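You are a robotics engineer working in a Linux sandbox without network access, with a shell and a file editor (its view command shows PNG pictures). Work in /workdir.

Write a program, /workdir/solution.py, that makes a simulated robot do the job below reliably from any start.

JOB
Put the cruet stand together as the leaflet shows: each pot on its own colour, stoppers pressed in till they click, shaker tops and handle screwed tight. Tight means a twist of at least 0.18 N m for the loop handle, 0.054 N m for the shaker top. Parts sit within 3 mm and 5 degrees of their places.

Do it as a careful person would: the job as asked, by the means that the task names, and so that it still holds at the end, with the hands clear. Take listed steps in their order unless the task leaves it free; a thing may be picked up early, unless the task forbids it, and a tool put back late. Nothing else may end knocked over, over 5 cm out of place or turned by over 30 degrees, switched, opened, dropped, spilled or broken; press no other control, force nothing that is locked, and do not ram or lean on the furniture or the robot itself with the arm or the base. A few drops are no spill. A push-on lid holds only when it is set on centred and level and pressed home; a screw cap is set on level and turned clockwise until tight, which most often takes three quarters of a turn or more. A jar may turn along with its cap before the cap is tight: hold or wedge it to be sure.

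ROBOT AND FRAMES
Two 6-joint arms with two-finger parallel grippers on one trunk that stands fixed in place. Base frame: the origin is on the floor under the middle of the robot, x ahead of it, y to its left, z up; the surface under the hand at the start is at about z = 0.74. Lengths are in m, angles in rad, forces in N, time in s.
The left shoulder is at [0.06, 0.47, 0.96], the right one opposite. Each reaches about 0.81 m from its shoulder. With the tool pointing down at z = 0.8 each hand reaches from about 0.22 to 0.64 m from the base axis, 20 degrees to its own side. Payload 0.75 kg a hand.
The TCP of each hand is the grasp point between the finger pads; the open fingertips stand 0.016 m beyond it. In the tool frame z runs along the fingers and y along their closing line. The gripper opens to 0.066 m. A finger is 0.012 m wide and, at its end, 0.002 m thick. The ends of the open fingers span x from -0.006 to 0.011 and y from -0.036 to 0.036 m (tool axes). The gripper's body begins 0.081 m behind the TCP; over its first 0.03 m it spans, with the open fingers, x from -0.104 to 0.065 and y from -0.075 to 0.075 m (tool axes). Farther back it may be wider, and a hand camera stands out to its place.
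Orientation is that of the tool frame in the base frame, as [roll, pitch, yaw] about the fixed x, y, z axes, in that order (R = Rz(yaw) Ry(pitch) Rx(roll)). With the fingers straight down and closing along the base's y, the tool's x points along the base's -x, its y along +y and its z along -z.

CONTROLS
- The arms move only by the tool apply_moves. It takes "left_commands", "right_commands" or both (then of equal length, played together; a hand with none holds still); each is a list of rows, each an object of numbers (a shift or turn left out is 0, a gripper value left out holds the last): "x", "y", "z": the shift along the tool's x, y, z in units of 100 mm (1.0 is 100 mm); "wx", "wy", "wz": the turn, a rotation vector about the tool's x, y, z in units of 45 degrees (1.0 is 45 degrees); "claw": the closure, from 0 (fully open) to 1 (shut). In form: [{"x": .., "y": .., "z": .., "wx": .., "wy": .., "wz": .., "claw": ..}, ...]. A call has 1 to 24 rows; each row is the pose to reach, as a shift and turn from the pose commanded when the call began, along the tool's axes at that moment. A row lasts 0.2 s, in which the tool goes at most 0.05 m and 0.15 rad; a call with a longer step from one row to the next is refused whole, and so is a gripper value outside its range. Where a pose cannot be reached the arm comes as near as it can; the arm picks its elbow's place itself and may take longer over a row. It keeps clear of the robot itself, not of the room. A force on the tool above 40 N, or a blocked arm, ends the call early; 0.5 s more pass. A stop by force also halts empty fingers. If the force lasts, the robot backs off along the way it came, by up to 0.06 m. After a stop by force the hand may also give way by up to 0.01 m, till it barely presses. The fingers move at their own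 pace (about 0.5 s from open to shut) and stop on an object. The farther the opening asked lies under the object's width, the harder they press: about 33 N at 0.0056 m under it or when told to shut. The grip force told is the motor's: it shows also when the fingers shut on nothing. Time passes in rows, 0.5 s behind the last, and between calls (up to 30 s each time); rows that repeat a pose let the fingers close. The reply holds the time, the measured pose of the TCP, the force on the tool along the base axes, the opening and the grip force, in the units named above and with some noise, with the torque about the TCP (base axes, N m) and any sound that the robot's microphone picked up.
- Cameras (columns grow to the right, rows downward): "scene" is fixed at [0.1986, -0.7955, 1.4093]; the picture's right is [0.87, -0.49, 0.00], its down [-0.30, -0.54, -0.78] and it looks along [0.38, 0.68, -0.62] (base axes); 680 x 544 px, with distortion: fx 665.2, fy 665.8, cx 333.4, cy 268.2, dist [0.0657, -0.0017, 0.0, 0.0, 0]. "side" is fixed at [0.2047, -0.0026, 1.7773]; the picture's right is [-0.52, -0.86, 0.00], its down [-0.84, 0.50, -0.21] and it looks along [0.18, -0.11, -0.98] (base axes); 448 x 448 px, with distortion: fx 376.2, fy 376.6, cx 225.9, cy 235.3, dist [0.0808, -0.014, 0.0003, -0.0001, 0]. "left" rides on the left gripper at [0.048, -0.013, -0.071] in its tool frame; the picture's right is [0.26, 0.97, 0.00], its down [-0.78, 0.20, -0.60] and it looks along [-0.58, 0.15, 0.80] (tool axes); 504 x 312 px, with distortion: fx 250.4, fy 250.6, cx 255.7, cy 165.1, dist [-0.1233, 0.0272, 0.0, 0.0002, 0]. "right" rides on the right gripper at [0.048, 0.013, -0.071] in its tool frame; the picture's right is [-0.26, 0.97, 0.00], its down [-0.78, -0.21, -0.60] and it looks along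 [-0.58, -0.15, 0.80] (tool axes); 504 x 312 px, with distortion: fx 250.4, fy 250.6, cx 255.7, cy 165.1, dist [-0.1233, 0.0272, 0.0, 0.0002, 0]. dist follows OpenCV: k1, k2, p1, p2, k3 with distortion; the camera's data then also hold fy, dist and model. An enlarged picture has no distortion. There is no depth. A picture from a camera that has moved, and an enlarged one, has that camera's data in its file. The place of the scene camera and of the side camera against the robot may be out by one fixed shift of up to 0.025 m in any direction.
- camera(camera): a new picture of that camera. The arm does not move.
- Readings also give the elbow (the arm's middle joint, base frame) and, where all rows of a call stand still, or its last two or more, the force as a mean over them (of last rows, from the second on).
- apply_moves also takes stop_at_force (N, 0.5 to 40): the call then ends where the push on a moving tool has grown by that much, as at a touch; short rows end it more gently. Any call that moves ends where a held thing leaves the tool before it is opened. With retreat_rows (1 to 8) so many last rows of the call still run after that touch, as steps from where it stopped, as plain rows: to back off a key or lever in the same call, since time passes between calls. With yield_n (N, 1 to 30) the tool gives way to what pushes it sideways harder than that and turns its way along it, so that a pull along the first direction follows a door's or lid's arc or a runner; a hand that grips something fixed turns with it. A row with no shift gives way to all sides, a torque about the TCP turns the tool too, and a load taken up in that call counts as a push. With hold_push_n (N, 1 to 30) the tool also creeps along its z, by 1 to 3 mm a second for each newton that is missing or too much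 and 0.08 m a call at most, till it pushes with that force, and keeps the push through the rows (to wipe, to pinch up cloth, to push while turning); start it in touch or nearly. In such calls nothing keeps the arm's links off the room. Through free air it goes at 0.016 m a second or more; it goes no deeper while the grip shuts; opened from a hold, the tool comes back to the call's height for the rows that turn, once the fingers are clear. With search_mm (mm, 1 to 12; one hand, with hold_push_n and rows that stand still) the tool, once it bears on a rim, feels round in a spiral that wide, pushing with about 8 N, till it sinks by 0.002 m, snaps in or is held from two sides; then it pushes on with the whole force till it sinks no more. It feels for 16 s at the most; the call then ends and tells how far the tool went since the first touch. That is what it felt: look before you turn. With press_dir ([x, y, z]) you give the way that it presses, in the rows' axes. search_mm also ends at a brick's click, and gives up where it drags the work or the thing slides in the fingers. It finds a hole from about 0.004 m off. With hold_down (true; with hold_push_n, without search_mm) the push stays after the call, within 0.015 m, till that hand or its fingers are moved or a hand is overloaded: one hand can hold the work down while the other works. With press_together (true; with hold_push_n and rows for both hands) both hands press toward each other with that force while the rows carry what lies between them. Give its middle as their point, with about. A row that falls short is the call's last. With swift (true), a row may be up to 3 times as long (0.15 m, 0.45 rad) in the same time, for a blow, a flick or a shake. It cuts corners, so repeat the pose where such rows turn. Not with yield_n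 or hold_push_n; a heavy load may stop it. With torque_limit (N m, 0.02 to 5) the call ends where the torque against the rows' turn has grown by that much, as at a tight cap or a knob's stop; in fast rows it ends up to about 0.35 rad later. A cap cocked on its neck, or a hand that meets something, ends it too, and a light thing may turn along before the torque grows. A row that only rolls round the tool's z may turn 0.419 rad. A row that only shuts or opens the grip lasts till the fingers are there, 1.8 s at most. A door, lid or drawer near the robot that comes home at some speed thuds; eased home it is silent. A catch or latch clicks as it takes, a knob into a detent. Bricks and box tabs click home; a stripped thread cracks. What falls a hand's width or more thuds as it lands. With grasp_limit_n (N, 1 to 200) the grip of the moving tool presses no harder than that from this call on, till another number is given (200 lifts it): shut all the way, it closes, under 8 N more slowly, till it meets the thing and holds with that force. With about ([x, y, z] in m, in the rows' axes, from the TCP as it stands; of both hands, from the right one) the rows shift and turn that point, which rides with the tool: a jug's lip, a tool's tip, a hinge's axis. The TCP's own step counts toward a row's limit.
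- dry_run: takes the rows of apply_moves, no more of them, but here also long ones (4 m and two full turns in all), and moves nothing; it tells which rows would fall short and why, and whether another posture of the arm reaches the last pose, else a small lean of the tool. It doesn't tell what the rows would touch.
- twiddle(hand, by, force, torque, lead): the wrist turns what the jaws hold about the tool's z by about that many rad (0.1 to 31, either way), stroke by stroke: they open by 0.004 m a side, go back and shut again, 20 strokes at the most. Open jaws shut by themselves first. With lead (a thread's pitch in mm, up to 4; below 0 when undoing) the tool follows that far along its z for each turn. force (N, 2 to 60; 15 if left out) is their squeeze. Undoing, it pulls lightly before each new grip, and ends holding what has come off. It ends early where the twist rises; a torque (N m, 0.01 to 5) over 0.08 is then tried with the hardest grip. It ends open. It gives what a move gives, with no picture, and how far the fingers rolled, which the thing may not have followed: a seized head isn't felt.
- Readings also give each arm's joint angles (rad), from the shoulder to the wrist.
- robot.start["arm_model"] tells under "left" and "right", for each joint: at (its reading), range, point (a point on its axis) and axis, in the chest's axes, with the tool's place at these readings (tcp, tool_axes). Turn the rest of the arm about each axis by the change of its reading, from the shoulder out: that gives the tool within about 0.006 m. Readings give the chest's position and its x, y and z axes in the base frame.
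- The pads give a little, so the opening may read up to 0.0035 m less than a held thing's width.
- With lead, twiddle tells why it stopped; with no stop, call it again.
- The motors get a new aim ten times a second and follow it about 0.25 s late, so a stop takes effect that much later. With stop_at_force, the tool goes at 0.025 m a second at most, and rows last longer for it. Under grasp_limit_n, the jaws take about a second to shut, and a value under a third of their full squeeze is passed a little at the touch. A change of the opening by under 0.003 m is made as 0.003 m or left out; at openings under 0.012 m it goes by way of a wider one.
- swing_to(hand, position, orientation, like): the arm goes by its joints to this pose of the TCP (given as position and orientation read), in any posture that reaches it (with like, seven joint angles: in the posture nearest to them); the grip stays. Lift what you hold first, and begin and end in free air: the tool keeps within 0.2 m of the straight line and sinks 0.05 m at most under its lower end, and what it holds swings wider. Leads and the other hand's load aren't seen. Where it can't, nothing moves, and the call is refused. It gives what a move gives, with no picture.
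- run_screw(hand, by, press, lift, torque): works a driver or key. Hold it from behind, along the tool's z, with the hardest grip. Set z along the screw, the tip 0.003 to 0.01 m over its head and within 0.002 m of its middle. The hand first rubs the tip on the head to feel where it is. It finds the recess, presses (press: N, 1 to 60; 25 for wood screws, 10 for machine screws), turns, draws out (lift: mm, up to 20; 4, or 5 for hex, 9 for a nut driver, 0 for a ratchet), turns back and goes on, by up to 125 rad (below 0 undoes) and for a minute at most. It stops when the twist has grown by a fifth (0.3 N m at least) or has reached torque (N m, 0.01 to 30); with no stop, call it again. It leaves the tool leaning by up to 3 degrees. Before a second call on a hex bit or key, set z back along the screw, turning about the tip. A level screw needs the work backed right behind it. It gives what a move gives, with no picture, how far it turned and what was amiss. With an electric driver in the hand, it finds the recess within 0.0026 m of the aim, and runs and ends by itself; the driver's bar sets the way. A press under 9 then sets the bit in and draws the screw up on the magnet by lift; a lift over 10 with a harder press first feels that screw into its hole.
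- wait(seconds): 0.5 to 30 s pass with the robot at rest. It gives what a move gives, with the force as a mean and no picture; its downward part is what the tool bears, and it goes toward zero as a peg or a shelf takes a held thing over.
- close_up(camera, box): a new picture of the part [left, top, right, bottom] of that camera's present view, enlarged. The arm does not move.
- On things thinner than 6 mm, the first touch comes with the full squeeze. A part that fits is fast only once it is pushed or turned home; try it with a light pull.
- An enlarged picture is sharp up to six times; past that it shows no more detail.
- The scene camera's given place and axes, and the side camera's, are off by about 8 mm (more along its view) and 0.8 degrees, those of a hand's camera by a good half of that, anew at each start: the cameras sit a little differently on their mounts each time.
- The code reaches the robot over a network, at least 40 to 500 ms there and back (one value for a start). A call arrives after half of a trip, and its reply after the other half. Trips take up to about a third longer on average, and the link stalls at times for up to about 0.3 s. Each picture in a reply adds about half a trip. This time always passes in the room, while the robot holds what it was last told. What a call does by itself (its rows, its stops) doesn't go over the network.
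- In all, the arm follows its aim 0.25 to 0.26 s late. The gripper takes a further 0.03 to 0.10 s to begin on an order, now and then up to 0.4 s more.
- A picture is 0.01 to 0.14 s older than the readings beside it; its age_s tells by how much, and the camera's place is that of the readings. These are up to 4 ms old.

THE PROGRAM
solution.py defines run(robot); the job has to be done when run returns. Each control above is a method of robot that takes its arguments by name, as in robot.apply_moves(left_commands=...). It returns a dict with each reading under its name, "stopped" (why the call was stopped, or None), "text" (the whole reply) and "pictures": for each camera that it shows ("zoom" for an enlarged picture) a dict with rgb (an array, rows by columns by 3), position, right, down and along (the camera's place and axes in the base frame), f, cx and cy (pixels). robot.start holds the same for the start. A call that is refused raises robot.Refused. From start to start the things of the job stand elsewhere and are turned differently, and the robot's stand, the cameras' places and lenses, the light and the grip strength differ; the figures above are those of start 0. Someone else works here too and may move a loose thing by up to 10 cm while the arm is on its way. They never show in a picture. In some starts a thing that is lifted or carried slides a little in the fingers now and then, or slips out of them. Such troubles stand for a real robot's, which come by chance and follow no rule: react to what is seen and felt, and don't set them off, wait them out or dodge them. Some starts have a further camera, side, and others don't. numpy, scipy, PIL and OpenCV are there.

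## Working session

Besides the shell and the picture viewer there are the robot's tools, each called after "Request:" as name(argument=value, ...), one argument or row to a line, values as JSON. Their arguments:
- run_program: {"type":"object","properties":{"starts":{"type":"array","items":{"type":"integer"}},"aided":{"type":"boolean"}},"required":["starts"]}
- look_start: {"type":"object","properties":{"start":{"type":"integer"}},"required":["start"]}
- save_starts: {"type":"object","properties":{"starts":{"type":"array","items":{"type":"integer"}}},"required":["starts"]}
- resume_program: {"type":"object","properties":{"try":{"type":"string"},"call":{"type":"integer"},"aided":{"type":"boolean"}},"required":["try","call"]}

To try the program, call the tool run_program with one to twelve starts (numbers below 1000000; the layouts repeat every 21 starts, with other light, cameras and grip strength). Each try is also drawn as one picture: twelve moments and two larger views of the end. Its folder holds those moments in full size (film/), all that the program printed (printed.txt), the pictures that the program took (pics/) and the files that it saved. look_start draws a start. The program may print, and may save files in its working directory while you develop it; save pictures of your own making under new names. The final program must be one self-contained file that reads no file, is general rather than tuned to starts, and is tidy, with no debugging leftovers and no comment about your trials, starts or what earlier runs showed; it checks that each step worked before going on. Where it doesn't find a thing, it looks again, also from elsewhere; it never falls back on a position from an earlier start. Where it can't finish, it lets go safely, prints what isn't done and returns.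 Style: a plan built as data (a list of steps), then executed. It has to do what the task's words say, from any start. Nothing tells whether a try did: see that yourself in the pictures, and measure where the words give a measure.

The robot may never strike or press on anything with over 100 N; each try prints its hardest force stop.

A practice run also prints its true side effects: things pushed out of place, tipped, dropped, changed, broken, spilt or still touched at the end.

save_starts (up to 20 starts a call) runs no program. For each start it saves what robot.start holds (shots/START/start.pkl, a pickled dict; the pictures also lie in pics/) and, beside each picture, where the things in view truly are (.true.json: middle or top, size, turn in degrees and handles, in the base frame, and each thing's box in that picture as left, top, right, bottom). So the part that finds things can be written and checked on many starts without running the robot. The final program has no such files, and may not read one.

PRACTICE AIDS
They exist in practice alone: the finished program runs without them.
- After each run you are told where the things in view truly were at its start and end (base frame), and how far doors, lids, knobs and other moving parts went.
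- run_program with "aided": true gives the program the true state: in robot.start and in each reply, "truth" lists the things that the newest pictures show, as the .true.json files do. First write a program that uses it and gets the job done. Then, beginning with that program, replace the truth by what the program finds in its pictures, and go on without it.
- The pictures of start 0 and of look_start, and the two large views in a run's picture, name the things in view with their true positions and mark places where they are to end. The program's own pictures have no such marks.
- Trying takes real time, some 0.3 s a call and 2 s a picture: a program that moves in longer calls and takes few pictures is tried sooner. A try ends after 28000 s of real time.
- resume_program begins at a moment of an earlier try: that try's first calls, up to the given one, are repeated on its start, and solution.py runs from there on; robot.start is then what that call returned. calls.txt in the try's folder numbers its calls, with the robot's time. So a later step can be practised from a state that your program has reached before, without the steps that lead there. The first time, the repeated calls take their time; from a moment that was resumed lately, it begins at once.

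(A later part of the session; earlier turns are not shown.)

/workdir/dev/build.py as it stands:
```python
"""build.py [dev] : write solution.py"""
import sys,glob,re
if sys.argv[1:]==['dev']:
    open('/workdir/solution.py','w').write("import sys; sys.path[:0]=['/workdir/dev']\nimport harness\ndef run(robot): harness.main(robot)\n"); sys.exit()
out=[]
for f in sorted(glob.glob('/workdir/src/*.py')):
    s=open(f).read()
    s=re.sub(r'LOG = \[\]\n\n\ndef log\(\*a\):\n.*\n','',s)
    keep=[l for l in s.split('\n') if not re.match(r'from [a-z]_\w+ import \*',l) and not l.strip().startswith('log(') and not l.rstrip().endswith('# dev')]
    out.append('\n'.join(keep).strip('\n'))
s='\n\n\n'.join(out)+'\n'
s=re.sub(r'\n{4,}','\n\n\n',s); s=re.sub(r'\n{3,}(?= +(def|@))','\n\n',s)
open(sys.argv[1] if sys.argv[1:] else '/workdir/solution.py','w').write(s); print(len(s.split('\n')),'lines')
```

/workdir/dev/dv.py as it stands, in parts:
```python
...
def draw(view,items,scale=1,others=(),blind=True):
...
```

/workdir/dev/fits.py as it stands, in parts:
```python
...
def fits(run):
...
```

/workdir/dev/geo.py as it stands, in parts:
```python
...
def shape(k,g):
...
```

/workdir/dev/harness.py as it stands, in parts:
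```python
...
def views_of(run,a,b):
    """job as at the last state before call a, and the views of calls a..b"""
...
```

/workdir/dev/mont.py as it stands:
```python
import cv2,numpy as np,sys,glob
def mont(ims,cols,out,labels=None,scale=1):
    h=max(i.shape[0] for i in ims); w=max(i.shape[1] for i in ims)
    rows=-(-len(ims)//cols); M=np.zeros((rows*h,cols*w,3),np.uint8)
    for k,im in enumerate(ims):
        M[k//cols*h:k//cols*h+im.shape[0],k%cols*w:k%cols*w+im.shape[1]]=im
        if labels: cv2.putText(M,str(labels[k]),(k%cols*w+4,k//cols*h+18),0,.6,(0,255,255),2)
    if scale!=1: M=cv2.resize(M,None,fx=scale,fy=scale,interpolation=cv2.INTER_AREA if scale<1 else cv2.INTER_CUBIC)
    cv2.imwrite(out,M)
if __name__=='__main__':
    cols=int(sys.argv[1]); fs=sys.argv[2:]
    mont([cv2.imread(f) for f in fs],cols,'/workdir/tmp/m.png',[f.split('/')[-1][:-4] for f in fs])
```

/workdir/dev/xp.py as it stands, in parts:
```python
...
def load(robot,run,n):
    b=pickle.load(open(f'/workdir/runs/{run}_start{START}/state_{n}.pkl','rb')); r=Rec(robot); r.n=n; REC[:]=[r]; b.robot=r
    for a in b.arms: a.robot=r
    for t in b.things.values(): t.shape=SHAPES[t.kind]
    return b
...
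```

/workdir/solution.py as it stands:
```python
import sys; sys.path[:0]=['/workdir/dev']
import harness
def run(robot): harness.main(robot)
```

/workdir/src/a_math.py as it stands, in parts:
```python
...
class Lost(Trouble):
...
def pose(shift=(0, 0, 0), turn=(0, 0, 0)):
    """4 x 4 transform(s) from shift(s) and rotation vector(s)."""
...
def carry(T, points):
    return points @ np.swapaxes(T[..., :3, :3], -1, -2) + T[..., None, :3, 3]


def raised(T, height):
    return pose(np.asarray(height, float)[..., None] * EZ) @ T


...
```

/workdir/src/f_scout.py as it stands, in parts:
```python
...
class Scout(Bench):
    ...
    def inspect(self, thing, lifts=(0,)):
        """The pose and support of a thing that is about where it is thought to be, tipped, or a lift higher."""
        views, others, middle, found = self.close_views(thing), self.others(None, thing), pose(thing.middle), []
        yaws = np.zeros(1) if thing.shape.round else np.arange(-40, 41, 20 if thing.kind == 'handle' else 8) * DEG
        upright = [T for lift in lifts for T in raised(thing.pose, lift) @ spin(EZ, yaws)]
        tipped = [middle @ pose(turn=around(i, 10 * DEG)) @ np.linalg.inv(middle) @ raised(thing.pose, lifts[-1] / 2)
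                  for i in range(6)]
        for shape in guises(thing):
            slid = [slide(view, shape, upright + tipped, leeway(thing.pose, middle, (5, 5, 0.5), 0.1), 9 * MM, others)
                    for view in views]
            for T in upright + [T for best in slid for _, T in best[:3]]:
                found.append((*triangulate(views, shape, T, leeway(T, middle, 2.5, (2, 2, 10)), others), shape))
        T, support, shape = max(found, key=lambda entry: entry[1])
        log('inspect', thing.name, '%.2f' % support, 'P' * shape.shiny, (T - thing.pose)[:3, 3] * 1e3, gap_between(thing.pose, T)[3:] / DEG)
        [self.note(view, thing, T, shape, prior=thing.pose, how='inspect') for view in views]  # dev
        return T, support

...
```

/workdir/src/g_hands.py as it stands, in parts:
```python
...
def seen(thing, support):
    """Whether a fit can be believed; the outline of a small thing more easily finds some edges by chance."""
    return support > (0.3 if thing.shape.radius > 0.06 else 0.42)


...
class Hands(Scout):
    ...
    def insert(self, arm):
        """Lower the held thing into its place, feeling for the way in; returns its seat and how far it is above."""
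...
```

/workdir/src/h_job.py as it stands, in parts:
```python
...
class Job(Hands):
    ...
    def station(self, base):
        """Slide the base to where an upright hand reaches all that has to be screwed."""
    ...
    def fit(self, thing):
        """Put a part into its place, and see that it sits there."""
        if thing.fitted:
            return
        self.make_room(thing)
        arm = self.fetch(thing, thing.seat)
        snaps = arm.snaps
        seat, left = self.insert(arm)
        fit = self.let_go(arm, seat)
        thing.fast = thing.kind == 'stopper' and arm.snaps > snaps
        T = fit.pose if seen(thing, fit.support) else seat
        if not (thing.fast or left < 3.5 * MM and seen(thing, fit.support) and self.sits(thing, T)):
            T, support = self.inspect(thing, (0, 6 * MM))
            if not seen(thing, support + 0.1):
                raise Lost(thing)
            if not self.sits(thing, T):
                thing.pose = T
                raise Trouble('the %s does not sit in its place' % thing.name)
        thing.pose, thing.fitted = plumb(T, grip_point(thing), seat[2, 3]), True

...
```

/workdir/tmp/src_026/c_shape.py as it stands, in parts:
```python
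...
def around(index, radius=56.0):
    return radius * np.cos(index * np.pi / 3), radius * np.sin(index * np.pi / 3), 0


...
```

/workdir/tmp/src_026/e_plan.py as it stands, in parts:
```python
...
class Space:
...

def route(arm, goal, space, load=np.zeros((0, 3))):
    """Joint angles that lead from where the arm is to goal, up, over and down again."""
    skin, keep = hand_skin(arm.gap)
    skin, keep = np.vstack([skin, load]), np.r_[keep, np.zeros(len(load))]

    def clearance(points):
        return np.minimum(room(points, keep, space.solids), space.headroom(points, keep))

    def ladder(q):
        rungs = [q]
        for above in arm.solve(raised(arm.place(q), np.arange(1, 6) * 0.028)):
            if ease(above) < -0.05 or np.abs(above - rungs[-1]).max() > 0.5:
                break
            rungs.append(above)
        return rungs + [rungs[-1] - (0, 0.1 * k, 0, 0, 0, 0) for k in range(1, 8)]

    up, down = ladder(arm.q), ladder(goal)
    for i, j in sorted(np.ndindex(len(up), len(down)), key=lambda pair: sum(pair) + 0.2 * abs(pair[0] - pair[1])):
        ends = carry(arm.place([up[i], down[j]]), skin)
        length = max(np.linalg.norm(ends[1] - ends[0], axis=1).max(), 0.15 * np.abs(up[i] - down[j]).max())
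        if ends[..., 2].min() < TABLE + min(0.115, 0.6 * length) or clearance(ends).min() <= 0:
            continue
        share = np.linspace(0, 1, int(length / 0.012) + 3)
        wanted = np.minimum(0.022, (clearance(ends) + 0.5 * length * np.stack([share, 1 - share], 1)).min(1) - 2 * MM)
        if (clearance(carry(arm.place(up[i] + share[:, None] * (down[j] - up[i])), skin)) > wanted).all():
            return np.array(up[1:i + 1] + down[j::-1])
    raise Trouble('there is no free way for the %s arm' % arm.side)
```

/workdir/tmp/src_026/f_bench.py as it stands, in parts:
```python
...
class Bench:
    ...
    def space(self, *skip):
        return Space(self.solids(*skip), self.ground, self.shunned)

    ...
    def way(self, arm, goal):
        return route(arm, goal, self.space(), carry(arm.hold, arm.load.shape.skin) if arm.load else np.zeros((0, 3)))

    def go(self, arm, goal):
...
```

```bash
cd /workdir && cat > tmp/t7.py <<'E'
import sys; sys.path[:0]=['/workdir/src','/workdir/dev']
from harness import *
import fits as F, dv, time
from mont import mont
LOG[:]=[print]
run='026_start47'
FF=F.fits(run)
ims=[];lab=[]
for a,b,lifts in [(870,877,(0,6*MM)),(970,976,(0,5.4*MM)),(1030,1036,(0,5.4*MM)),(1142,1148,(0,5.4*MM))]:
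    j,views=views_of(run,a,b)
    notes=[n for n,p in FF if a<=n['pic']<=b and n.get('how')=='inspect']
    t=j.things['first top']; t.pose=notes[0]['prior']
    oth=[(SHAPES[k],T) for k,T in notes[0]['others']]
    j.others=lambda *a:oth
    j.close_views=lambda *a:views
    j.note=lambda *a,**k:0
    t0=time.time(); T,s=j.inspect(t,lifts); print(len(views),time.time()-t0)
    for v in views: ims.append(dv.draw(v,[(t.shape,T)],1,oth)); lab.append('%d %.2f'%(v.number,s))
mont(ims,3,'tmp/m.png',lab)
E
OMP_NUM_THREADS=1 python3 tmp/t7.py
```

```text
inspect first top 0.37  [2.21 1.54 0.26] [-0.28  0.39 -2.94]
2 1.5842292308807373
inspect first top 0.68  [-6.12 -1.61  0.99] [-0.05  0.21 -1.48]
2 1.5298519134521484
inspect first top 0.69  [-4.68 -3.11  2.38] [ 11.    -3.54 -11.69]
2 1.539869785308838
inspect first top 0.68  [-8.24 -0.78  0.58] [ 0.23  0.16 -0.93]
2 1.526677131652832
```

View /workdir/tmp/m.png

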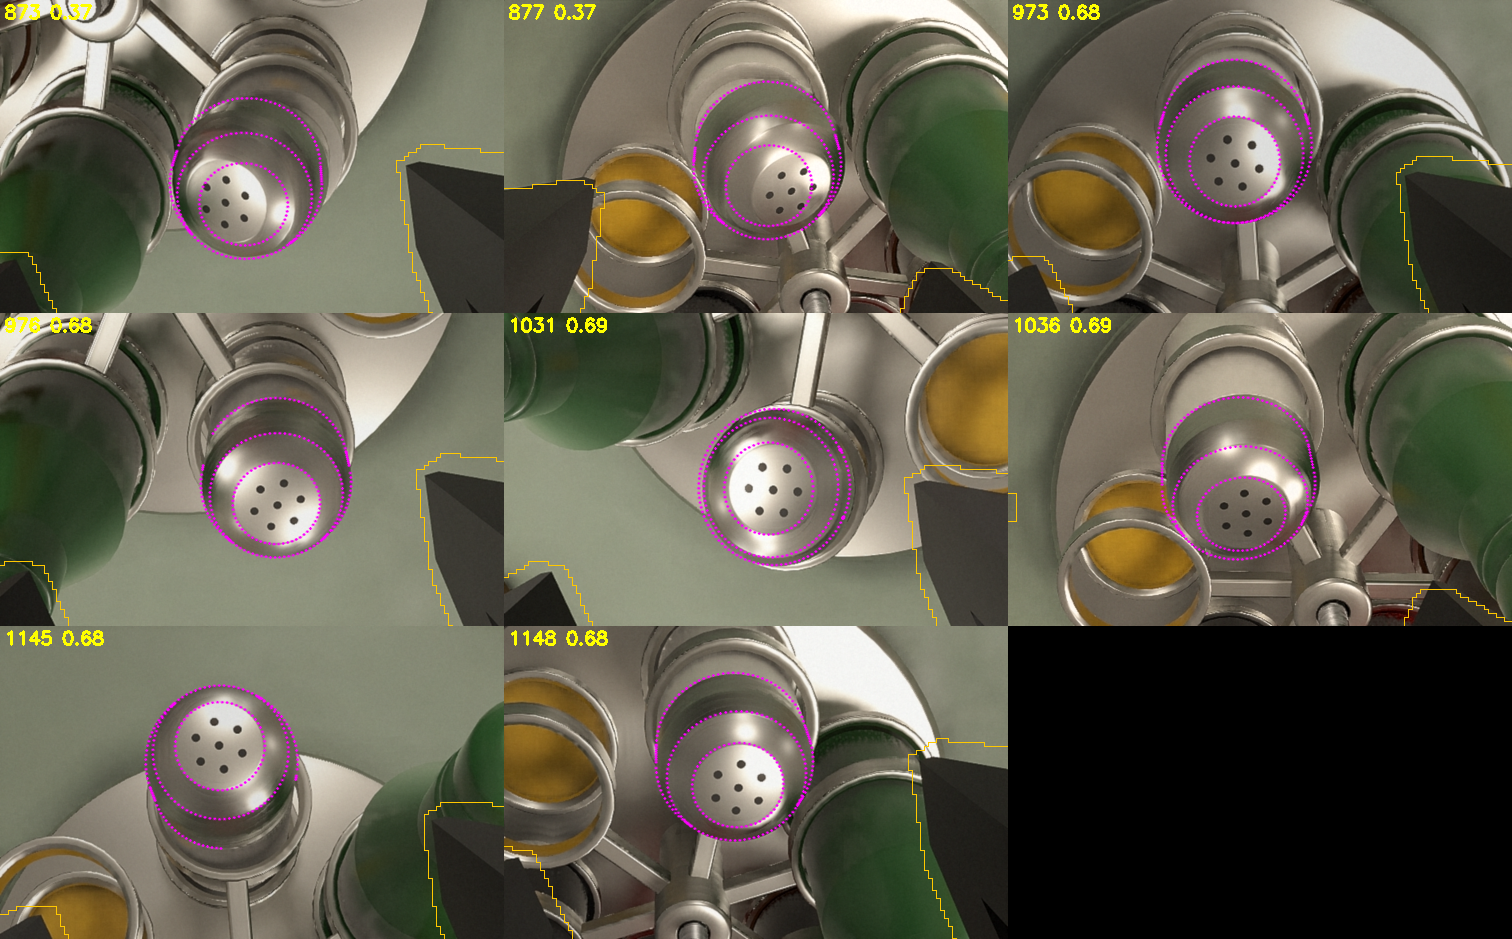

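```bash
cd /workdir && python3 - <<'E'
import sys; sys.path.insert(0,'/workdir/dev'); from ed import *
sub(S,"""        tipped = [middle @ pose(turn=around(i, 10 * DEG)) @ np.linalg.inv(middle) @ raised(thing.pose, lifts[-1] / 2)
                  for i in range(6)]
""","""        tips = pose(turn=[around(6 * i / count, angle * DEG) for angle, count in ((10, 6), (20, 12)) for i in range(count)])
        tipped = list(middle @ tips @ np.linalg.inv(middle) @ raised(thing.pose, lifts[-1] / 2))
""")
E
OMP_NUM_THREADS=1 python3 tmp/t7.py
```

```text
inspect first top 0.64  [-0.05  1.54  0.61] [ 13.3 -15.2 -18.6]
2 1.76552152633667
inspect first top 0.68  [-6.12 -1.61  0.99] [-0.05  0.21 -1.48]
2 1.7983324527740479
inspect first top 0.69  [-4.68 -3.11  2.38] [ 11.    -3.54 -11.69]
2 1.827146291732788
inspect first top 0.68  [-8.24 -0.78  0.58] [ 0.23  0.16 -0.93]
2 1.9038710594177246
```

```bash
cd /workdir && grep -h " inspect " runs/026_start{43,49,62,66}/log.txt runs/024*/log.txt | cut -c1-120; sed -n 1,60p runs/026_start66/log.txt | cut -c1-200 | tail -40
```

```text
[770 1102] inspect first top 0.66  [-0.65 -2.34 -0.52] [ 0.36  0.31 -4.45]
[891 1251] inspect second top 0.70  [0.52 0.68 0.27] [-0.01  0.25 -2.79]
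[1192 1627] inspect handle 0.58  [ 0.23  0.69 -0.3 ] [-0.36 -0.15  8.38]
[730 947] inspect first top 0.68  [-0.16  1.56  0.42] [-0.08  0.06  1.65]
[888 1145] inspect second top 0.67  [-1.65  0.14  1.73] [-0.36  0.14  2.23]
[1194 1519] inspect handle 0.65  [0.2  0.38 1.22] [-0.25 -0.13  2.51]
[771 1067] inspect first top 0.67  [ 0.62 -0.37  0.32] [-0.37  0.4   1.09]
[898 1225] inspect second top 0.64  [1.32 0.47 1.3 ] [-0.22 -0.1   2.62]
[1226 1648] inspect handle 0.56  [-1.5   1.55  0.27] [-0.25 -0.02  8.5 ]
[879 1207] inspect first top [('0.69', array([ 0.12, -0.81, -0.03]), '2.0'), ('0.69', array([ 0.11, -0.78,  0.32]), '1.9
[1039 1413] inspect second top [('0.69', array([-1.44,  0.54,  0.04]), '1.5'), ('0.69', array([-1.47,  0.55,  0.37]), '1
[1342 1810] inspect handle [('0.35', array([ 0.52, -1.32, -3.72]), '0.3'), ('0.36', array([-0.07, -1.29,  3.66]), '1.0')
[1372 1858] inspect handle [('0.31', array([ 0.61, -2.15, -0.55]), '1.4'), ('0.35', array([ 0.11, -1.65,  5.3 ]), '1.0')
[1422 1926] inspect handle [('0.36', array([ 1.09, -1.32, -0.9 ]), '0.9'), ('0.32', array([ 0.12, -1.12,  4.46]), '0.5')
[373 535] inspect sauce cruet [('0.71', array([0.98, 0.64, 0.29]), '0.3'), ('0.70', array([0.51, 0.8 , 0.88]), '0.4')]
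[564 882] inspect sauce stopper [('0.46', array([-1.78, -2.  ,  0.54]), '0.8'), ('0.28', array([-1.32, -1.47,  9.32]), '
[709 1142] inspect oil stopper [('0.69', array([-1.9 , -0.31,  1.02]), '0.7'), ('0.56', array([-1.41,  0.64,  4.2 ]), '0
[997 1528] inspect first top [('0.65', array([-0.84, -1.2 ,  0.81]), '0.3'), ('0.65', array([-0.84, -1.23,  1.13]), '0.4
[205 305]   found collar 0.48 [ 526.13 -178.17  755.05] 0
[205 305]   found pepper shaker 0.44 [ 605.5  -113.81  771.32] 0
[205 305]   found sauce stopper 0.58 [ 438.64 -109.74  750.87] 92
[205 305]   found oil stopper 0.58 [333.24 335.45 750.44] 93
[205 305]   found vinegar stopper 0.57 [386.63 293.31 752.37] 101
[205 305] search 0 missing [] doubtful []
[205 305] == station base
[205 305] berth [0.49 0.07 0.74] [ 0.38 -0.04  0.74] cost 4.2 ['sauce stopper', 'salt shaker', 'lid']
[205 305] plan sauce stopper direct inf pick 0.1 put 0.0
[205 305]   staged 6.6 [ 0.53 -0.11  0.75]
[209 342]     far 0.08 after 0.08
[209 342] measure sauce stopper sup 0.08 share 1.00  [-0.22 -0.08 -0.03] [-0.55 -0.   -0.02]
[209 342] TROUBLE Lost('the sauce stopper is not where it was expected')
[213 347] search 0 missing ['sauce stopper'] doubtful []
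[224 364]   found sauce stopper 0.64 [ 529.13 -118.12  749.84] 93
[224 364] search 1 missing [] doubtful []
[224 364] berth [0.49 0.07 0.74] [ 0.38 -0.04  0.74] cost 3.1 ['salt shaker', 'lid']
[224 364] plan salt shaker direct inf pick 0.1 put 0.0
[224 364]   staged 3.7 [ 0.36 -0.21  0.74]
[229 379] measure salt shaker sup 0.80 share 1.00  [-0.15 -0.43 -0.17] [-0.27 -0.19  0.07]
[231 381] review lid 0.77/1.0
[235 386] take salt shaker right miss [-0.33  0.27  0.91] gap 35.0 of 52 at [0.87 0.38 7.1 ] tilt 0 q [58. 33. 95. -0. 52. -4.] [0.6 0.1 6.7]
[239 393] in_hand salt shaker sup 0.78 share 0.89 [-0.06  0.71  0.31] [-0.41 -0.42  0.5 ]
[247 402] measure salt shaker sup 0.84 share 1.00  [0.54 1.14 0.4 ] [-0.01 -0.23  5.07]
[247 402] plan lid direct inf pick 0.1 put 0.0
[247 402]   staged 3.9 [ 0.35 -0.16  0.74]
[251 409] measure lid sup 0.87 share 1.00  [-0.62 -0.25  0.08] [-0.   -0.15  0.08]
[253 410] review second top 0.60/0.8
[258 416] take lid right miss [-0.17 -0.84  0.79] gap 12.5 of 30 at [2.06 1.13 8.22] tilt 0 q [ 47.  37.  95.  -0.  49. -12.] [-0.9 -1.9  2.3]
[262 421] in_hand lid sup 0.88 share 0.55 [0.18 0.12 0.07] [-0.33  0.31 -0.02]
[270 430] measure lid sup 0.89 share 1.00  [ 0.95 -0.09  0.36] [-0.53  0.07  0.14]
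[270 430] drag cost 0.3
[275 442] measure base sup 0.75 share 0.61  [0.18 0.72 0.48] [-0.01 -0.14  0.18]
[277 444] review
[281 448] take base left miss [ 0.36 -0.23  1.58] gap 7.5 of 24 at [ 1.63 -0.17  7.47] tilt 20 q [ -37.   52.   62.  -19.   54. -118.] [-1.8  3.   3.9]
[282 453]   drag [-41.18 -33.49   5.46] [ 2.6 12.6  0.1] 7.7
[298 485] base 0.34 0.24 0.07 0.07 0.07 0.07 0.07 0.06
[298 485] find_base 0.6378928927667953 [ 0.42 -0.01  0.74] -34.00655625108129
[298 485] berth [ 0.42 -0.01  0.74] [ 0.37 -0.03  0.74] cost 1.5 ['first top']
[298 485] plan first top direct inf pick 0.1 put 0.0
```

```bash
cd /workdir && python3 - <<'E'
import sys; sys.path.insert(0,'/workdir/dev'); from ed import *
sub(H,"""            if not seen(thing, support + 0.1):
                raise Lost(thing)
            if not self.sits""","""            if not seen(thing, support):
                raise Lost(thing)
            if not self.sits""")
sub(H,"""        if not seen(thing, support + 0.1):""","""        if not seen(thing, support):""")
sub(E,'''def route(arm, goal, space, load=np.zeros((0, 3))):
    """Joint angles that lead from where the arm is to goal, up, over and down again."""''','''def route(arm, start, goal, space, load):
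    """Joint angles that lead from start to goal, up, over and down again."""''')
sub(E,"ladder(arm.q), ladder(goal)","ladder(start), ladder(goal)")
sub(F,"""        return route(arm, goal, self.space(), carry(arm.hold, arm.load.shape.skin) if arm.load else np.zeros((0, 3)))
""","""        space, load = self.space(), carry(arm.hold, arm.load.shape.skin) if arm.load else np.zeros((0, 3))
        try:
            return route(arm, arm.q, goal, space, load)
        except Trouble:
            via = station(arm, *PARKED)
            return np.vstack([route(arm, arm.q, via, space, load), route(arm, via, goal, space, load)])
""")
E
python3 dev/build.py dev
```

```text
(no output)
```

Request:
run_program(
  starts=[47,48,66,51,53,83],
)

```text
start 47: the program ran to its end; ended at 2837 s after 1670 calls; force stops 0; side effects: none; picture: runs/027_start47/film.png
truly, at the start (base frame, m): cruet base middle [0.494, 0.034, 0.777], turned -91.0 degrees; spacer collar middle [0.306, 0.084, 0.755], turned 179.0 degrees; ring gallery middle [0.587, 0.26, 0.75], turned -102.0 degrees; oil cruet middle [0.641, -0.108, 0.794], turned 158.0 degrees; vinegar cruet middle [0.564, -0.142, 0.794], turned -78.0 degrees; sauce cruet middle [0.647, -0.191, 0.794], turned 19.0 degrees; salt shaker middle [0.642, 0.084, 0.77], turned -63.0 degrees; mustard crock middle [0.509, -0.244, 0.766], turned 58.0 degrees; mustard liner middle [0.467, -0.158, 0.765], turned -109.0 degrees; mustard lid middle [0.407, -0.27, 0.753], turned -159.0 degrees; pepper shaker middle [0.408, -0.202, 0.77], turned 170.0 degrees; loop handle middle [0.351, 0.04, 0.748], turned -56.0 degrees; oil stopper middle [0.451, 0.313, 0.75], turned -91.0 degrees; vinegar stopper middle [0.432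, 0.248, 0.75], turned -94.0 degrees; sauce stopper middle [0.311, -0.201, 0.75], turned 123.0 degrees; shaker top middle [0.318, -0.284, 0.75], turned 54.0 degrees
truly, at the end (base frame, m): cruet base middle [0.383, -0.044, 0.777], turned -92.0 degrees; spacer collar middle [0.383, -0.044, 0.767], turned -82.0 degrees; ring gallery middle [0.385, -0.044, 0.792], turned -91.0 degrees; oil cruet middle [0.411, 0.005, 0.806], turned -116.0 degrees; vinegar cruet middle [0.44, -0.046, 0.806], turned -61.0 degrees; sauce cruet middle [0.41, -0.094, 0.806], turned 7.0 degrees; salt shaker middle [0.357, 0.005, 0.782], turned 165.0 degrees; mustard crock middle [0.327, -0.042, 0.778], turned 31.0 degrees; mustard liner middle [0.327, -0.042, 0.788], turned -123.0 degrees; mustard lid middle [0.328, -0.042, 0.82], turned -133.0 degrees; pepper shaker middle [0.354, -0.093, 0.782], turned 36.0 degrees; loop handle middle [0.458, 0.006, 0.779], turned 113.0 degrees; oil stopper middle [0.411, 0.005, 0.867], turned 94.0 degrees; vinegar stopper middle [0.44, -0.046, 0.867], turned 171.0 degrees; sauce stopper middle [0.41, -0.094, 0.867], turned 177.0 degrees; shaker top middle [0.357, 0.005, 0.814], turned -28.0 degrees
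LEFT ('fit', 'handle') because the handle is nowhere to be seen calls 1670 clock 2837 real 3449 cpu 516 rss 522
[452 698] TROUBLE Lost('the oil cruet is not where it was expected')
[507 787] TROUBLE Lost('the oil cruet is not where it was expected')
[1010 1476] TROUBLE Lost('the crock is not where it was expected')
[1167 1685] TROUBLE Lost('the handle is not where it was expected')
[1250 1872] TROUBLE Trouble('the handle is nowhere to be seen')
[1334 2068] TROUBLE Trouble('the handle is nowhere to be seen')
[1413 2253] TROUBLE Trouble('the handle is nowhere to be seen')
[1495 2428] TROUBLE Trouble('the handle is nowhere to be seen')
[1579 2618] TROUBLE Trouble('the handle is nowhere to be seen')
[1665 2821] TROUBLE Trouble('the handle is nowhere to be seen')

start 48: the program ran to its end; ended at 1721 s after 1175 calls; force stops 0; side effects: none; picture: runs/027_start48/film.png
truly, at the start (base frame, m): cruet base middle [0.54, 0.08, 0.777], turned -90.0 degrees; spacer collar middle [0.658, 0.047, 0.755], turned 9.0 degrees; ring gallery middle [0.637, 0.268, 0.75], turned 93.0 degrees; oil cruet middle [0.611, -0.159, 0.794], turned -176.0 degrees; vinegar cruet middle [0.609, -0.228, 0.794], turned 124.0 degrees; sauce cruet middle [0.603, -0.072, 0.794], turned -95.0 degrees; salt shaker middle [0.311, 0.002, 0.77], turned 71.0 degrees; mustard crock middle [0.43, -0.079, 0.766], turned -131.0 degrees; mustard liner middle [0.516, -0.051, 0.765], turned 43.0 degrees; mustard lid middle [0.497, -0.233, 0.753], turned 95.0 degrees; pepper shaker middle [0.52, -0.162, 0.77], turned 17.0 degrees; loop handle middle [0.44, 0.313, 0.756], turned 107.0 degrees; oil stopper middle [0.333, 0.194, 0.75], turned 130.0 degrees; vinegar stopper middle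 [0.412, 0.029, 0.75], turned -160.0 degrees; sauce stopper middle [0.319, 0.067, 0.75], turned -147.0 degrees; shaker top middle [0.303, 0.133, 0.75], turned -40.0 degrees
truly, at the end (base frame, m): cruet base middle [0.439, 0.111, 0.777], turned -75.0 degrees; spacer collar middle [0.439, 0.111, 0.767], turned 1.0 degrees; ring gallery middle [0.44, 0.112, 0.792], turned -76.0 degrees; oil cruet middle [0.454, 0.166, 0.806], turned -103.0 degrees; vinegar cruet middle [0.493, 0.126, 0.806], turned 168.0 degrees; sauce cruet middle [0.478, 0.072, 0.806], turned -35.0 degrees; salt shaker middle [0.399, 0.152, 0.782], turned 104.0 degrees; mustard crock middle [0.385, 0.098, 0.778], turned -95.0 degrees; mustard liner middle [0.385, 0.098, 0.787], turned 117.0 degrees; mustard lid middle [0.386, 0.098, 0.819], turned -153.0 degrees; pepper shaker middle [0.424, 0.058, 0.782], turned 0.0 degrees; loop handle middle [0.439, 0.112, 0.874], turned 88.0 degrees; oil stopper middle [0.454, 0.166, 0.867], turned -151.0 degrees; vinegar stopper middle [0.493, 0.126, 0.867], turned 179.0 degrees; sauce stopper middle [0.478, 0.072, 0.867], turned 161.0 degrees; shaker top middle [0.424, 0.058, 0.814], turned 10.0 degrees
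DONE calls 1175 clock 1721 real 2628 cpu 119 rss 505

start 66: the program ran to its end; ended at 1848 s after 1316 calls; force stops 0; side effects: none; picture: runs/027_start66/film.png
truly, at the start (base frame, m): cruet base middle [0.49, 0.066, 0.777], turned -99.0 degrees; spacer collar middle [0.525, -0.178, 0.755], turned -89.0 degrees; ring gallery middle [0.581, 0.268, 0.75], turned -89.0 degrees; oil cruet middle [0.287, -0.239, 0.794], turned -53.0 degrees; vinegar cruet middle [0.628, -0.183, 0.794], turned -138.0 degrees; sauce cruet middle [0.407, -0.258, 0.794], turned 164.0 degrees; salt shaker middle [0.301, -0.093, 0.77], turned -175.0 degrees; mustard crock middle [0.286, -0.169, 0.766], turned -2.0 degrees; mustard liner middle [0.276, 0.117, 0.765], turned -64.0 degrees; mustard lid middle [0.366, -0.142, 0.753], turned -126.0 degrees; pepper shaker middle [0.605, -0.114, 0.77], turned -15.0 degrees; loop handle middle [0.395, 0.348, 0.748], turned 57.0 degrees; oil stopper middle [0.334, 0.336, 0.75], turned 92.0 degrees; vinegar stopper middle [0.388, 0.293, 0.75], turned 152.0 degrees; sauce stopper middle [0.439, -0.11, 0.75], turned -152.0 degrees; shaker top middle [0.287, 0.049, 0.75], turned -76.0 degrees
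truly, at the end (base frame, m): cruet base middle [0.386, -0.042, 0.777], turned -114.0 degrees; spacer collar middle [0.386, -0.042, 0.767], turned -56.0 degrees; ring gallery middle [0.387, -0.041, 0.792], turned -114.0 degrees; oil cruet middle [0.431, -0.008, 0.806], turned 170.0 degrees; vinegar cruet middle [0.437, -0.064, 0.806], turned -44.0 degrees; sauce cruet middle [0.392, -0.097, 0.806], turned -174.0 degrees; salt shaker middle [0.379, 0.014, 0.782], turned 70.0 degrees; mustard crock middle [0.335, -0.019, 0.778], turned -33.0 degrees; mustard liner middle [0.336, -0.019, 0.787], turned 12.0 degrees; mustard lid middle [0.336, -0.019, 0.819], turned -82.0 degrees; pepper shaker middle [0.34, -0.074, 0.782], turned -126.0 degrees; loop handle middle [0.386, -0.041, 0.874], turned -14.0 degrees; oil stopper middle [0.431, -0.008, 0.867], turned -12.0 degrees; vinegar stopper middle [0.437, -0.064, 0.867], turned 173.0 degrees; sauce stopper middle [0.392, -0.097, 0.867], turned -124.0 degrees; shaker top middle [0.379, 0.014, 0.814], turned 114.0 degrees
DONE calls 1316 clock 1848 real 2769 cpu 142 rss 507

start 51: the program ran to its end; ended at 452 s after 266 calls; force stops 0; side effects: none; picture: runs/027_start51/film.png
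truly, at the start (base frame, m): cruet base middle [0.624, 0.101, 0.777], turned 1.0 degrees; spacer collar middle [0.503, -0.175, 0.755], turned -135.0 degrees; ring gallery middle [0.598, 0.305, 0.75], turned 81.0 degrees; oil cruet middle [0.489, 0.117, 0.794], turned -53.0 degrees; vinegar cruet middle [0.381, -0.215, 0.794], turned 152.0 degrees; sauce cruet middle [0.398, -0.123, 0.794], turned -15.0 degrees; salt shaker middle [0.559, -0.137, 0.77], turned -137.0 degrees; mustard crock middle [0.533, -0.072, 0.766], turned 74.0 degrees; mustard liner middle [0.611, -0.059, 0.765], turned -154.0 degrees; mustard lid middle [0.408, -0.029, 0.753], turned -36.0 degrees; pepper shaker middle [0.679, -0.071, 0.77], turned -109.0 degrees; loop handle middle [0.391, 0.161, 0.755], turned 22.0 degrees; oil stopper middle [0.469, 0.024, 0.75], turned -149.0 degrees; vinegar stopper middle [0.382, 0.079, 0.75], turned 133.0 degrees; sauce stopper middle [0.391, 0.416, 0.75], turned -93.0 degrees; shaker top middle [0.33, 0.2, 0.75], turned -143.0 degrees
truly, at the end (base frame, m): cruet base middle [0.624, 0.101, 0.777], turned 1.0 degrees; spacer collar middle [0.503, -0.175, 0.755], turned -135.0 degrees; ring gallery middle [0.598, 0.305, 0.75], turned 81.0 degrees; oil cruet middle [0.346, 0.139, 0.794], turned -103.0 degrees; vinegar cruet middle [0.381, -0.215, 0.794], turned 152.0 degrees; sauce cruet middle [0.493, 0.257, 0.794], turned -63.0 degrees; salt shaker middle [0.559, -0.137, 0.77], turned -137.0 degrees; mustard crock middle [0.573, -0.029, 0.758], turned 137.0 degrees; mustard liner middle [0.611, -0.059, 0.765], turned -154.0 degrees; mustard lid middle [0.408, -0.029, 0.753], turned -36.0 degrees; pepper shaker middle [0.679, -0.071, 0.77],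 turned -109.0 degrees; loop handle middle [0.391, 0.161, 0.755], turned 22.0 degrees; oil stopper middle [0.348, 0.047, 0.75], turned 121.0 degrees; vinegar stopper middle [0.382, 0.079, 0.75], turned 133.0 degrees; sauce stopper middle [0.391, 0.416, 0.75], turned -93.0 degrees; shaker top middle [0.33, 0.2, 0.75], turned -143.0 degrees
LEFT ('station', 'base') because no hand can take the crock and move it as it has to be moved calls 266 clock 452 real 537 cpu 62 rss 488
[225 393] TROUBLE Lost('the crock is not where it was expected')
[241 419] TROUBLE Trouble('no hand can take the crock and move it as it has to be moved')
[245 428] TROUBLE Trouble('no hand can take the crock and move it as it has to be moved')
[249 432] TROUBLE Trouble('no hand can take the crock and move it as it has to be moved')
[253 436] TROUBLE Trouble('no hand can take the crock and move it as it has to be moved')
[257 440] TROUBLE Trouble('no hand can take the crock and move it as it has to be moved')
[261 444] TROUBLE Trouble('no hand can take the crock and move it as it has to be moved')

start 53: the program ran to its end; ended at 1951 s after 1405 calls; force stops 0; side effects: none; picture: runs/027_start53/film.png
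truly, at the start (base frame, m): cruet base middle [0.561, 0.275, 0.777], turned 153.0 degrees; spacer collar middle [0.343, 0.503, 0.755], turned 150.0 degrees; ring gallery middle [0.596, 0.517, 0.75], turned -83.0 degrees; oil cruet middle [0.613, 0.095, 0.794], turned -68.0 degrees; vinegar cruet middle [0.715, 0.07, 0.794], turned 4.0 degrees; sauce cruet middle [0.683, -0.019, 0.794], turned 90.0 degrees; salt shaker middle [0.319, -0.047, 0.77], turned 106.0 degrees; mustard crock middle [0.418, 0.029, 0.766], turned -141.0 degrees; mustard liner middle [0.331, 0.066, 0.765], turned 0.0 degrees; mustard lid middle [0.531, -0.021, 0.753], turned -144.0 degrees; pepper shaker middle [0.462, 0.124, 0.77], turned 6.0 degrees; loop handle middle [0.348, 0.394, 0.753], turned 146.0 degrees; oil stopper middle [0.33, 0.174, 0.75], turned -55.0 degrees; vinegar stopper middle [0.489, 0.47, 0.75], turned 144.0 degrees; sauce stopper middle [0.402, 0.101, 0.75], turned -146.0 degrees; shaker top middle [0.385, 0.169, 0.75], turned 89.0 degrees
truly, at the end (base frame, m): cruet base middle [0.518, 0.242, 0.777], turned 157.0 degrees; spacer collar middle [0.518, 0.242, 0.767], turned -12.0 degrees; ring gallery middle [0.519, 0.241, 0.792], turned 157.0 degrees; oil cruet middle [0.552, 0.198, 0.806], turned 5.0 degrees; vinegar cruet middle [0.497, 0.19, 0.806], turned 42.0 degrees; sauce cruet middle [0.463, 0.236, 0.806], turned -163.0 degrees; salt shaker middle [0.574, 0.249, 0.782], turned 73.0 degrees; mustard crock middle [0.541, 0.294, 0.778], turned -101.0 degrees; mustard liner middle [0.542, 0.294, 0.787], turned 37.0 degrees; mustard lid middle [0.542, 0.294, 0.819], turned -158.0 degrees; pepper shaker middle [0.484, 0.287, 0.782], turned -27.0 degrees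; loop handle middle [0.519, 0.242, 0.874], turned -19.0 degrees; oil stopper middle [0.552, 0.198, 0.867], turned -159.0 degrees; vinegar stopper middle [0.497, 0.19, 0.867], turned -116.0 degrees; sauce stopper middle [0.463, 0.236, 0.867], turned 84.0 degrees; shaker top middle [0.574, 0.249, 0.814], turned 96.0 degrees
DONE calls 1405 clock 1951 real 2908 cpu 174 rss 497
[460 676] TROUBLE Lost('the sauce cruet is not where it was expected')
[508 745] TROUBLE Lost('the sauce cruet is not where it was expected')
[570 846] TROUBLE Lost('the sauce cruet is not where it was expected')
[628 941] TROUBLE Lost('the sauce cruet is not where it was expected')

start 83: the program ran to its end; ended at 1453 s after 1059 calls; force stops 0; side effects: none; picture: runs/027_start83/film.png
truly, at the start (base frame, m): cruet base middle [0.49, 0.03, 0.777], turned -90.0 degrees; spacer collar middle [0.325, -0.052, 0.755], turned -154.0 degrees; ring gallery middle [0.555, 0.231, 0.75], turned -168.0 degrees; oil cruet middle [0.279, 0.021, 0.794], turned 106.0 degrees; vinegar cruet middle [0.672, -0.002, 0.794], turned 108.0 degrees; sauce cruet middle [0.296, -0.171, 0.794], turned -50.0 degrees; salt shaker middle [0.646, 0.089, 0.77], turned -73.0 degrees; mustard crock middle [0.511, -0.188, 0.766], turned 27.0 degrees; mustard liner middle [0.417, -0.209, 0.765], turned -73.0 degrees; mustard lid middle [0.389, -0.106, 0.753], turned 22.0 degrees; pepper shaker middle [0.608, -0.121, 0.77], turned 5.0 degrees; loop handle middle [0.414, 0.189, 0.751], turned -2.0 degrees; oil stopper middle [0.363, 0.106, 0.75], turned -109.0 degrees; vinegar stopper middle [0.281, -0.048, 0.75], turned -177.0 degrees; sauce stopper middle [0.288, 0.229, 0.75], turned 127.0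 degrees; shaker top middle [0.348, 0.025, 0.75], turned -4.0 degrees
truly, at the end (base frame, m): cruet base middle [0.429, -0.086, 0.777], turned -87.0 degrees; spacer collar middle [0.428, -0.085, 0.767], turned 115.0 degrees; ring gallery middle [0.43, -0.085, 0.792], turned -87.0 degrees; oil cruet middle [0.455, -0.036, 0.806], turned 94.0 degrees; vinegar cruet middle [0.486, -0.082, 0.806], turned 157.0 degrees; sauce cruet middle [0.459, -0.132, 0.806], turned -56.0 degrees; salt shaker middle [0.399, -0.038, 0.782], turned -95.0 degrees; mustard crock middle [0.372, -0.088, 0.778], turned 100.0 degrees; mustard liner middle [0.372, -0.088, 0.787], turned -42.0 degrees; mustard lid middle [0.371, -0.089, 0.819], turned -116.0 degrees; pepper shaker middle [0.403, -0.136, 0.782], turned -96.0 degrees; loop handle middle [0.412, 0.189, 0.751], turned -3.0 degrees; oil stopper middle [0.455, -0.036, 0.867], turned 155.0 degrees; vinegar stopper middle [0.486, -0.082, 0.867], turned -120.0 degrees; sauce stopper middle [0.459, -0.132, 0.867], turned 142.0 degrees; shaker top middle [0.399, -0.038, 0.814], turned 174.0 degrees
LEFT ('fit', 'handle') because no hand can take the handle and move it as it has to be moved calls 1059 clock 1453 real 2045 cpu 179 rss 524
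[757 1058] TROUBLE Lost('the second top is not where it was expected')
[1002 1331] TROUBLE Lost('the handle is not where it was expected')
[1034 1395] TROUBLE Trouble('no hand can take the handle and move it as it has to be moved')
[1038 1411] TROUBLE Trouble('no hand can take the handle and move it as it has to be moved')
[1042 1419] TROUBLE Trouble('no hand can take the handle and move it as it has to be moved')
[1046 1426] TROUBLE Trouble('no hand can take the handle and move it as it has to be moved')
[1050 1434] TROUBLE Trouble('no hand can take the handle and move it as it has to be moved')
[1054 1441] TROUBLE Trouble('no hand can take the handle and move it as it has to be moved')
```

```bash
cd /workdir; sed -n '/== station base/,$p' runs/027_start51/log.txt | cut -c1-220 | head -60
```

```text
[120 228] == station base
[120 228] berth [0.62 0.1  0.74] [ 0.41 -0.06  0.74] cost 8.7 ['oil cruet', 'sauce cruet', 'oil stopper', 'first top', 'crock', 'lid']
[120 228] plan oil cruet direct inf pick 0.1 put 0.0
[120 228]   staged 3.8 [0.35 0.14 0.74]
[124 240]     far 0.72 after 0.72
[124 240] measure oil cruet sup 0.72 share 0.94  [-0.86  0.98  0.  ] [-0.15 -0.01  0.36]
[126 241] review base 0.71/0.7 oil stopper 0.56/1.0
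[129 246] take oil cruet left miss [ 0.41 -0.09  1.12] gap 21.1 of 38 at [0.64 1.05 7.47] tilt 10 q [-39.  43.  66.  -0.  62.   3.] [-1.5  1.9  3.2]
[133 252] in_hand oil cruet sup 0.78 share 0.85 [ 0.41 -0.02  0.07] [ 0.05 -0.37 -0.39]
[133 252]     bias left [-0.06  0.37]
[141 260] measure oil cruet sup 0.83 share 1.00  [0.66 0.78 0.2 ] [ 0.05 -0.32 -2.23]
[141 260] plan sauce cruet direct inf pick 0.0 put 0.0
[141 260]   staged 4.7 [0.49 0.26 0.74]
[145 269] measure sauce cruet sup 0.81 share 1.00  [0.07 0.33 0.24] [-0.12 -0.11 -0.16]
[147 271] review vinegar cruet 0.78/1.0 first top 0.68/1.0
[150 275] take sauce cruet left miss [-0.25 -0.52  0.5 ] gap 21.1 of 38 at [ 0.64 -0.16  7.91] tilt 40 q [-64.  55.  51.  25.  39. 142.] [-4.1  7.2  0.4]
[156 289] in_hand sauce cruet sup 0.82 share 0.68 [-0.08  0.34  0.18] [-0.02 -0.01  0.02]
[156 289]     bias left [-0.02  0.46]
[164 298] measure sauce cruet sup 0.87 share 0.80  [ 1.93 -0.65  0.11] [0.1  0.48 1.38]
[164 298] plan oil stopper direct inf pick 0.5 put 0.0
[164 298]   staged 7.0 [0.36 0.04 0.75]
[169 313] measure oil stopper sup 0.81 share 1.00  [0.53 0.05 0.35] [0.29 0.26 0.15]
[171 315] review vinegar stopper 0.70/0.8 crock 0.80/0.6 lid 0.87/0.7
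[176 321] take oil stopper right miss [-0.83 -0.69 -0.14] gap 18.5 of 36 at [ 2.38 -0.28 11.82] tilt 60 q [ 55.  54.  67. -25.  33.  45.] [-4.1 -4.7  1.5]
[180 326] in_hand oil stopper sup 0.80 share 0.69 [ 0.11  0.15 -0.61] [ 0.28  0.14 -0.15]
[180 326]     bias right [ 0.16 -0.35]
[188 334] measure oil stopper sup 0.86 share 1.00  [-0.94  2.9  -0.13] [-1.1  -0.37 -0.01]
[188 334] plan first top direct inf pick 0.1 put 0.0
[188 334]   staged 4.8 [ 0.43 -0.18  0.74]
[192 342]     far 0.64 after 0.64
[192 342] measure first top sup 0.64 share 1.00 P [-0.74 -0.27 -0.57] [ 0.01 -0.    0.  ]
[194 344] review lid 0.79/0.9
[199 350] take first top right miss [-0.76 -1.2   1.2 ] gap 34.8 of 52 at [ 1.68 -1.66  7.78] tilt 20 q [47. 42. 90. 25. 52. 69.] [-2.3 -1.9  2.1]
[203 358] in_hand first top sup 0.72 share 0.89 [-0.02  0.24  0.75] [ 0.1  -0.2  -0.13]
[203 358]     bias right [ 0.17 -0.02]
[211 367]     far 0.67 after 0.67
[211 367] measure first top sup 0.67 share 1.00 P [ 0.19  0.79 -0.68] [-0.52  0.08 -0.  ]
[211 367] plan crock direct inf pick 0.2 put 0.0
[211 367]   staged 6.3 [0.49 0.33 0.74]
[217 383] measure crock sup 0.89 share 1.00  [0.03 1.29 0.06] [-0.08 -0.28  0.04]
[219 385] review collar 0.72/1.0 salt shaker 0.80/0.6 liner 0.56/0.5
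[223 390] take crock left miss [-0.46  0.36  0.17] gap 34.8 of 52 at [1.12 0.73 8.04] tilt 50 q [-50.  64.  49.  24.  19. 151.] [-5.1  6.3  1.5]
[225 393]     STOPPED left stopped in row 4 (left hand): the held thing left the tool; the commanded pose is now the measured one [-0.2  0.2 -1.4]
[225 393] TROUBLE Lost('the crock is not where it was expected')
[229 397] search 0 missing ['crock'] doubtful []
[241 419]   found crock 0.69 [573.95 -29.1  757.46] 92
[241 419] search 1 missing [] doubtful []
[241 419] berth [0.62 0.1  0.74] [ 0.41 -0.06  0.74] cost 4.2 ['crock', 'lid']
[241 419] plan crock direct inf pick inf put 0.0
[241 419] TROUBLE Trouble('no hand can take the crock and move it as it has to be moved')
[245 428] berth [0.62 0.1  0.74] [ 0.41 -0.06  0.74] cost 104.2 ['crock', 'lid']
[245 428] plan crock direct inf pick inf put 0.0
[245 428] TROUBLE Trouble('no hand can take the crock and move it as it has to be moved')
[249 432] berth [0.62 0.1  0.74] [ 0.41 -0.06  0.74] cost 104.2 ['crock', 'lid']
[249 432] plan crock direct inf pick inf put 0.0
[249 432] TROUBLE Trouble('no hand can take the crock and move it as it has to be moved')
[253 436] berth [0.62 0.1  0.74] [ 0.41 -0.06  0.74] cost 104.2 ['crock', 'lid']
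[253 436] plan crock direct inf pick inf put 0.0
[253 436] TROUBLE Trouble('no hand can take the crock and move it as it has to be moved')
[257 440] berth [0.62 0.1  0.74] [ 0.41 -0.06  0.74] cost 104.2 ['crock', 'lid']
```

```bash
cd /workdir && sed -n '/== fit handle/,$p' runs/027_start47/log.txt | cut -c1-220 | head -24; echo; grep -n "found handle" runs/027_start83/log.txt; sed -n '/== fit handle/,$p' runs/027_start83/log.txt | cut -c1-220 | head -24
```

```text
[1126 1616] == fit handle
[1126 1616] plan handle direct 2.2 pick 0.1 put 0.0
[1131 1629]     far 0.64 after 0.64
[1131 1629] measure handle sup 0.64 share 1.00  [ 0.06  0.25 -0.85] [-0.35  0.08 -0.84]
[1133 1631] review rest 0.87/0.8
[1139 1637] take handle left miss [-1.82 -1.25  0.07] gap 11.9 of 29 at [ 2.6   0.23 11.59] tilt 60 q [ -51.   47.   83.   39.   60. -119.] [-2.8  2.5  4.7]
[1144 1648] in_hand handle sup 0.83 share 0.66 [0.85 0.2  0.25] [ 0.22 -0.11 -0.34]
[1144 1648]     bias left [-0.41  0.64]
[1146 1650]     far 0.68 after 0.69
[1146 1650] measure gallery sup 0.69 share 0.14  [ 0.87  1.66 -0.08] [-0.01  0.03 -0.72]
[1151 1656] probe [0. 0. 0.] from [ 0.08 -0.09  2.64]
[1152 1657]   at [ 1.08 -1.03 -3.51] [-1.3  1.6  1.6]
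[1153 1658]   down [ 1.18 -0.1   0.19] [ 2.8 -4.5 -2.6]
[1159 1663]     far 0.62 after 0.42
[1159 1663] measure handle sup 0.62 share 0.60  [ 4.05 -4.2  -0.31] [ 0.65 -0.51  3.22]
[1159 1663] sits handle [ 4.83 -3.55 -0.3 ] 0.8
[1167 1685] inspect handle 0.20  [-0.7  -0.35  5.41] [0.49 0.06 4.14]
[1167 1685] TROUBLE Lost('the handle is not where it was expected')
[1171 1693] search 0 missing ['handle'] doubtful []
[1183 1719] search 1 missing ['handle'] doubtful []
[1195 1750] search 2 missing ['handle'] doubtful []
[1205 1770] search 3 missing ['handle'] doubtful []
[1216 1794] search 4 missing ['handle'] doubtful []
[1226 1812] search 5 missing ['handle'] doubtful []

18:[103 143]   found handle 0.31 [408.   189.14 753.05] 92
25:[127 227]   found handle 0.29 [411.36 191.55 756.57] 92
28:[137 248]   found handle 0.29 [411.36 191.55 756.57] 92
379:[1017 1352]   found handle 0.38 [411.84 191.02 755.49] 92
382:[1034 1395]   found handle 0.27 [410.27 191.23 750.14] 88
[989 1311] == fit handle
[989 1311] plan handle direct 4.1 pick 0.2 put 0.0
[994 1323]     far 0.58 after 0.58
[994 1323] measure handle sup 0.58 share 0.62  [ 4.62 -4.4  -1.23] [ 1.    1.95 -1.41]
[996 1325] review rest 0.79/0.8
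[1001 1330] take handle left miss [-0.41 -0.75  0.24] gap 11.6 of 29 at [ 1.75 -0.86 11.33] tilt 80 q [ -42.   48.   75.    5.   74. -130.] [-0.2 -0.1  2.8]
[1002 1331] TROUBLE Lost('the handle is not where it was expected')
[1003 1331]     STOPPED left stopped in row 1 (left hand): the held thing left the tool; the commanded pose is now the measured one [-0.3  0.4 -2.3]
[1006 1334] search 0 missing ['handle'] doubtful []
[1017 1352]   found handle 0.38 [411.84 191.02 755.49] 92
[1017 1352] search 1 missing [] doubtful [('handle', np.float64(0.38), True)]
[1023 1370] search 2 missing ['handle'] doubtful []
[1034 1395]   found handle 0.27 [410.27 191.23 750.14] 88
[1034 1395] search 3 missing [] doubtful [('handle', np.float64(0.27), False)]
[1034 1395] plan handle direct inf pick 2.1 put 0.0
[1034 1395]   staged inf False
[1034 1395] TROUBLE Trouble('no hand can take the handle and move it as it has to be moved')
[1038 1411] plan handle direct inf pick 2.1 put 0.0
[1038 1411]   staged inf False
[1038 1411] TROUBLE Trouble('no hand can take the handle and move it as it has to be moved')
[1042 1419] plan handle direct inf pick 2.1 put 0.0
[1042 1419]   staged inf False
[1042 1419] TROUBLE Trouble('no hand can take the handle and move it as it has to be moved')
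[1046 1426] plan handle direct inf pick 2.1 put 0.0
```

```bash
cd /workdir && OMP_NUM_THREADS=1 python3 dev/fits.py 027_start47 1131:1167 027_start83 994:996
```

```text
(no output)
```

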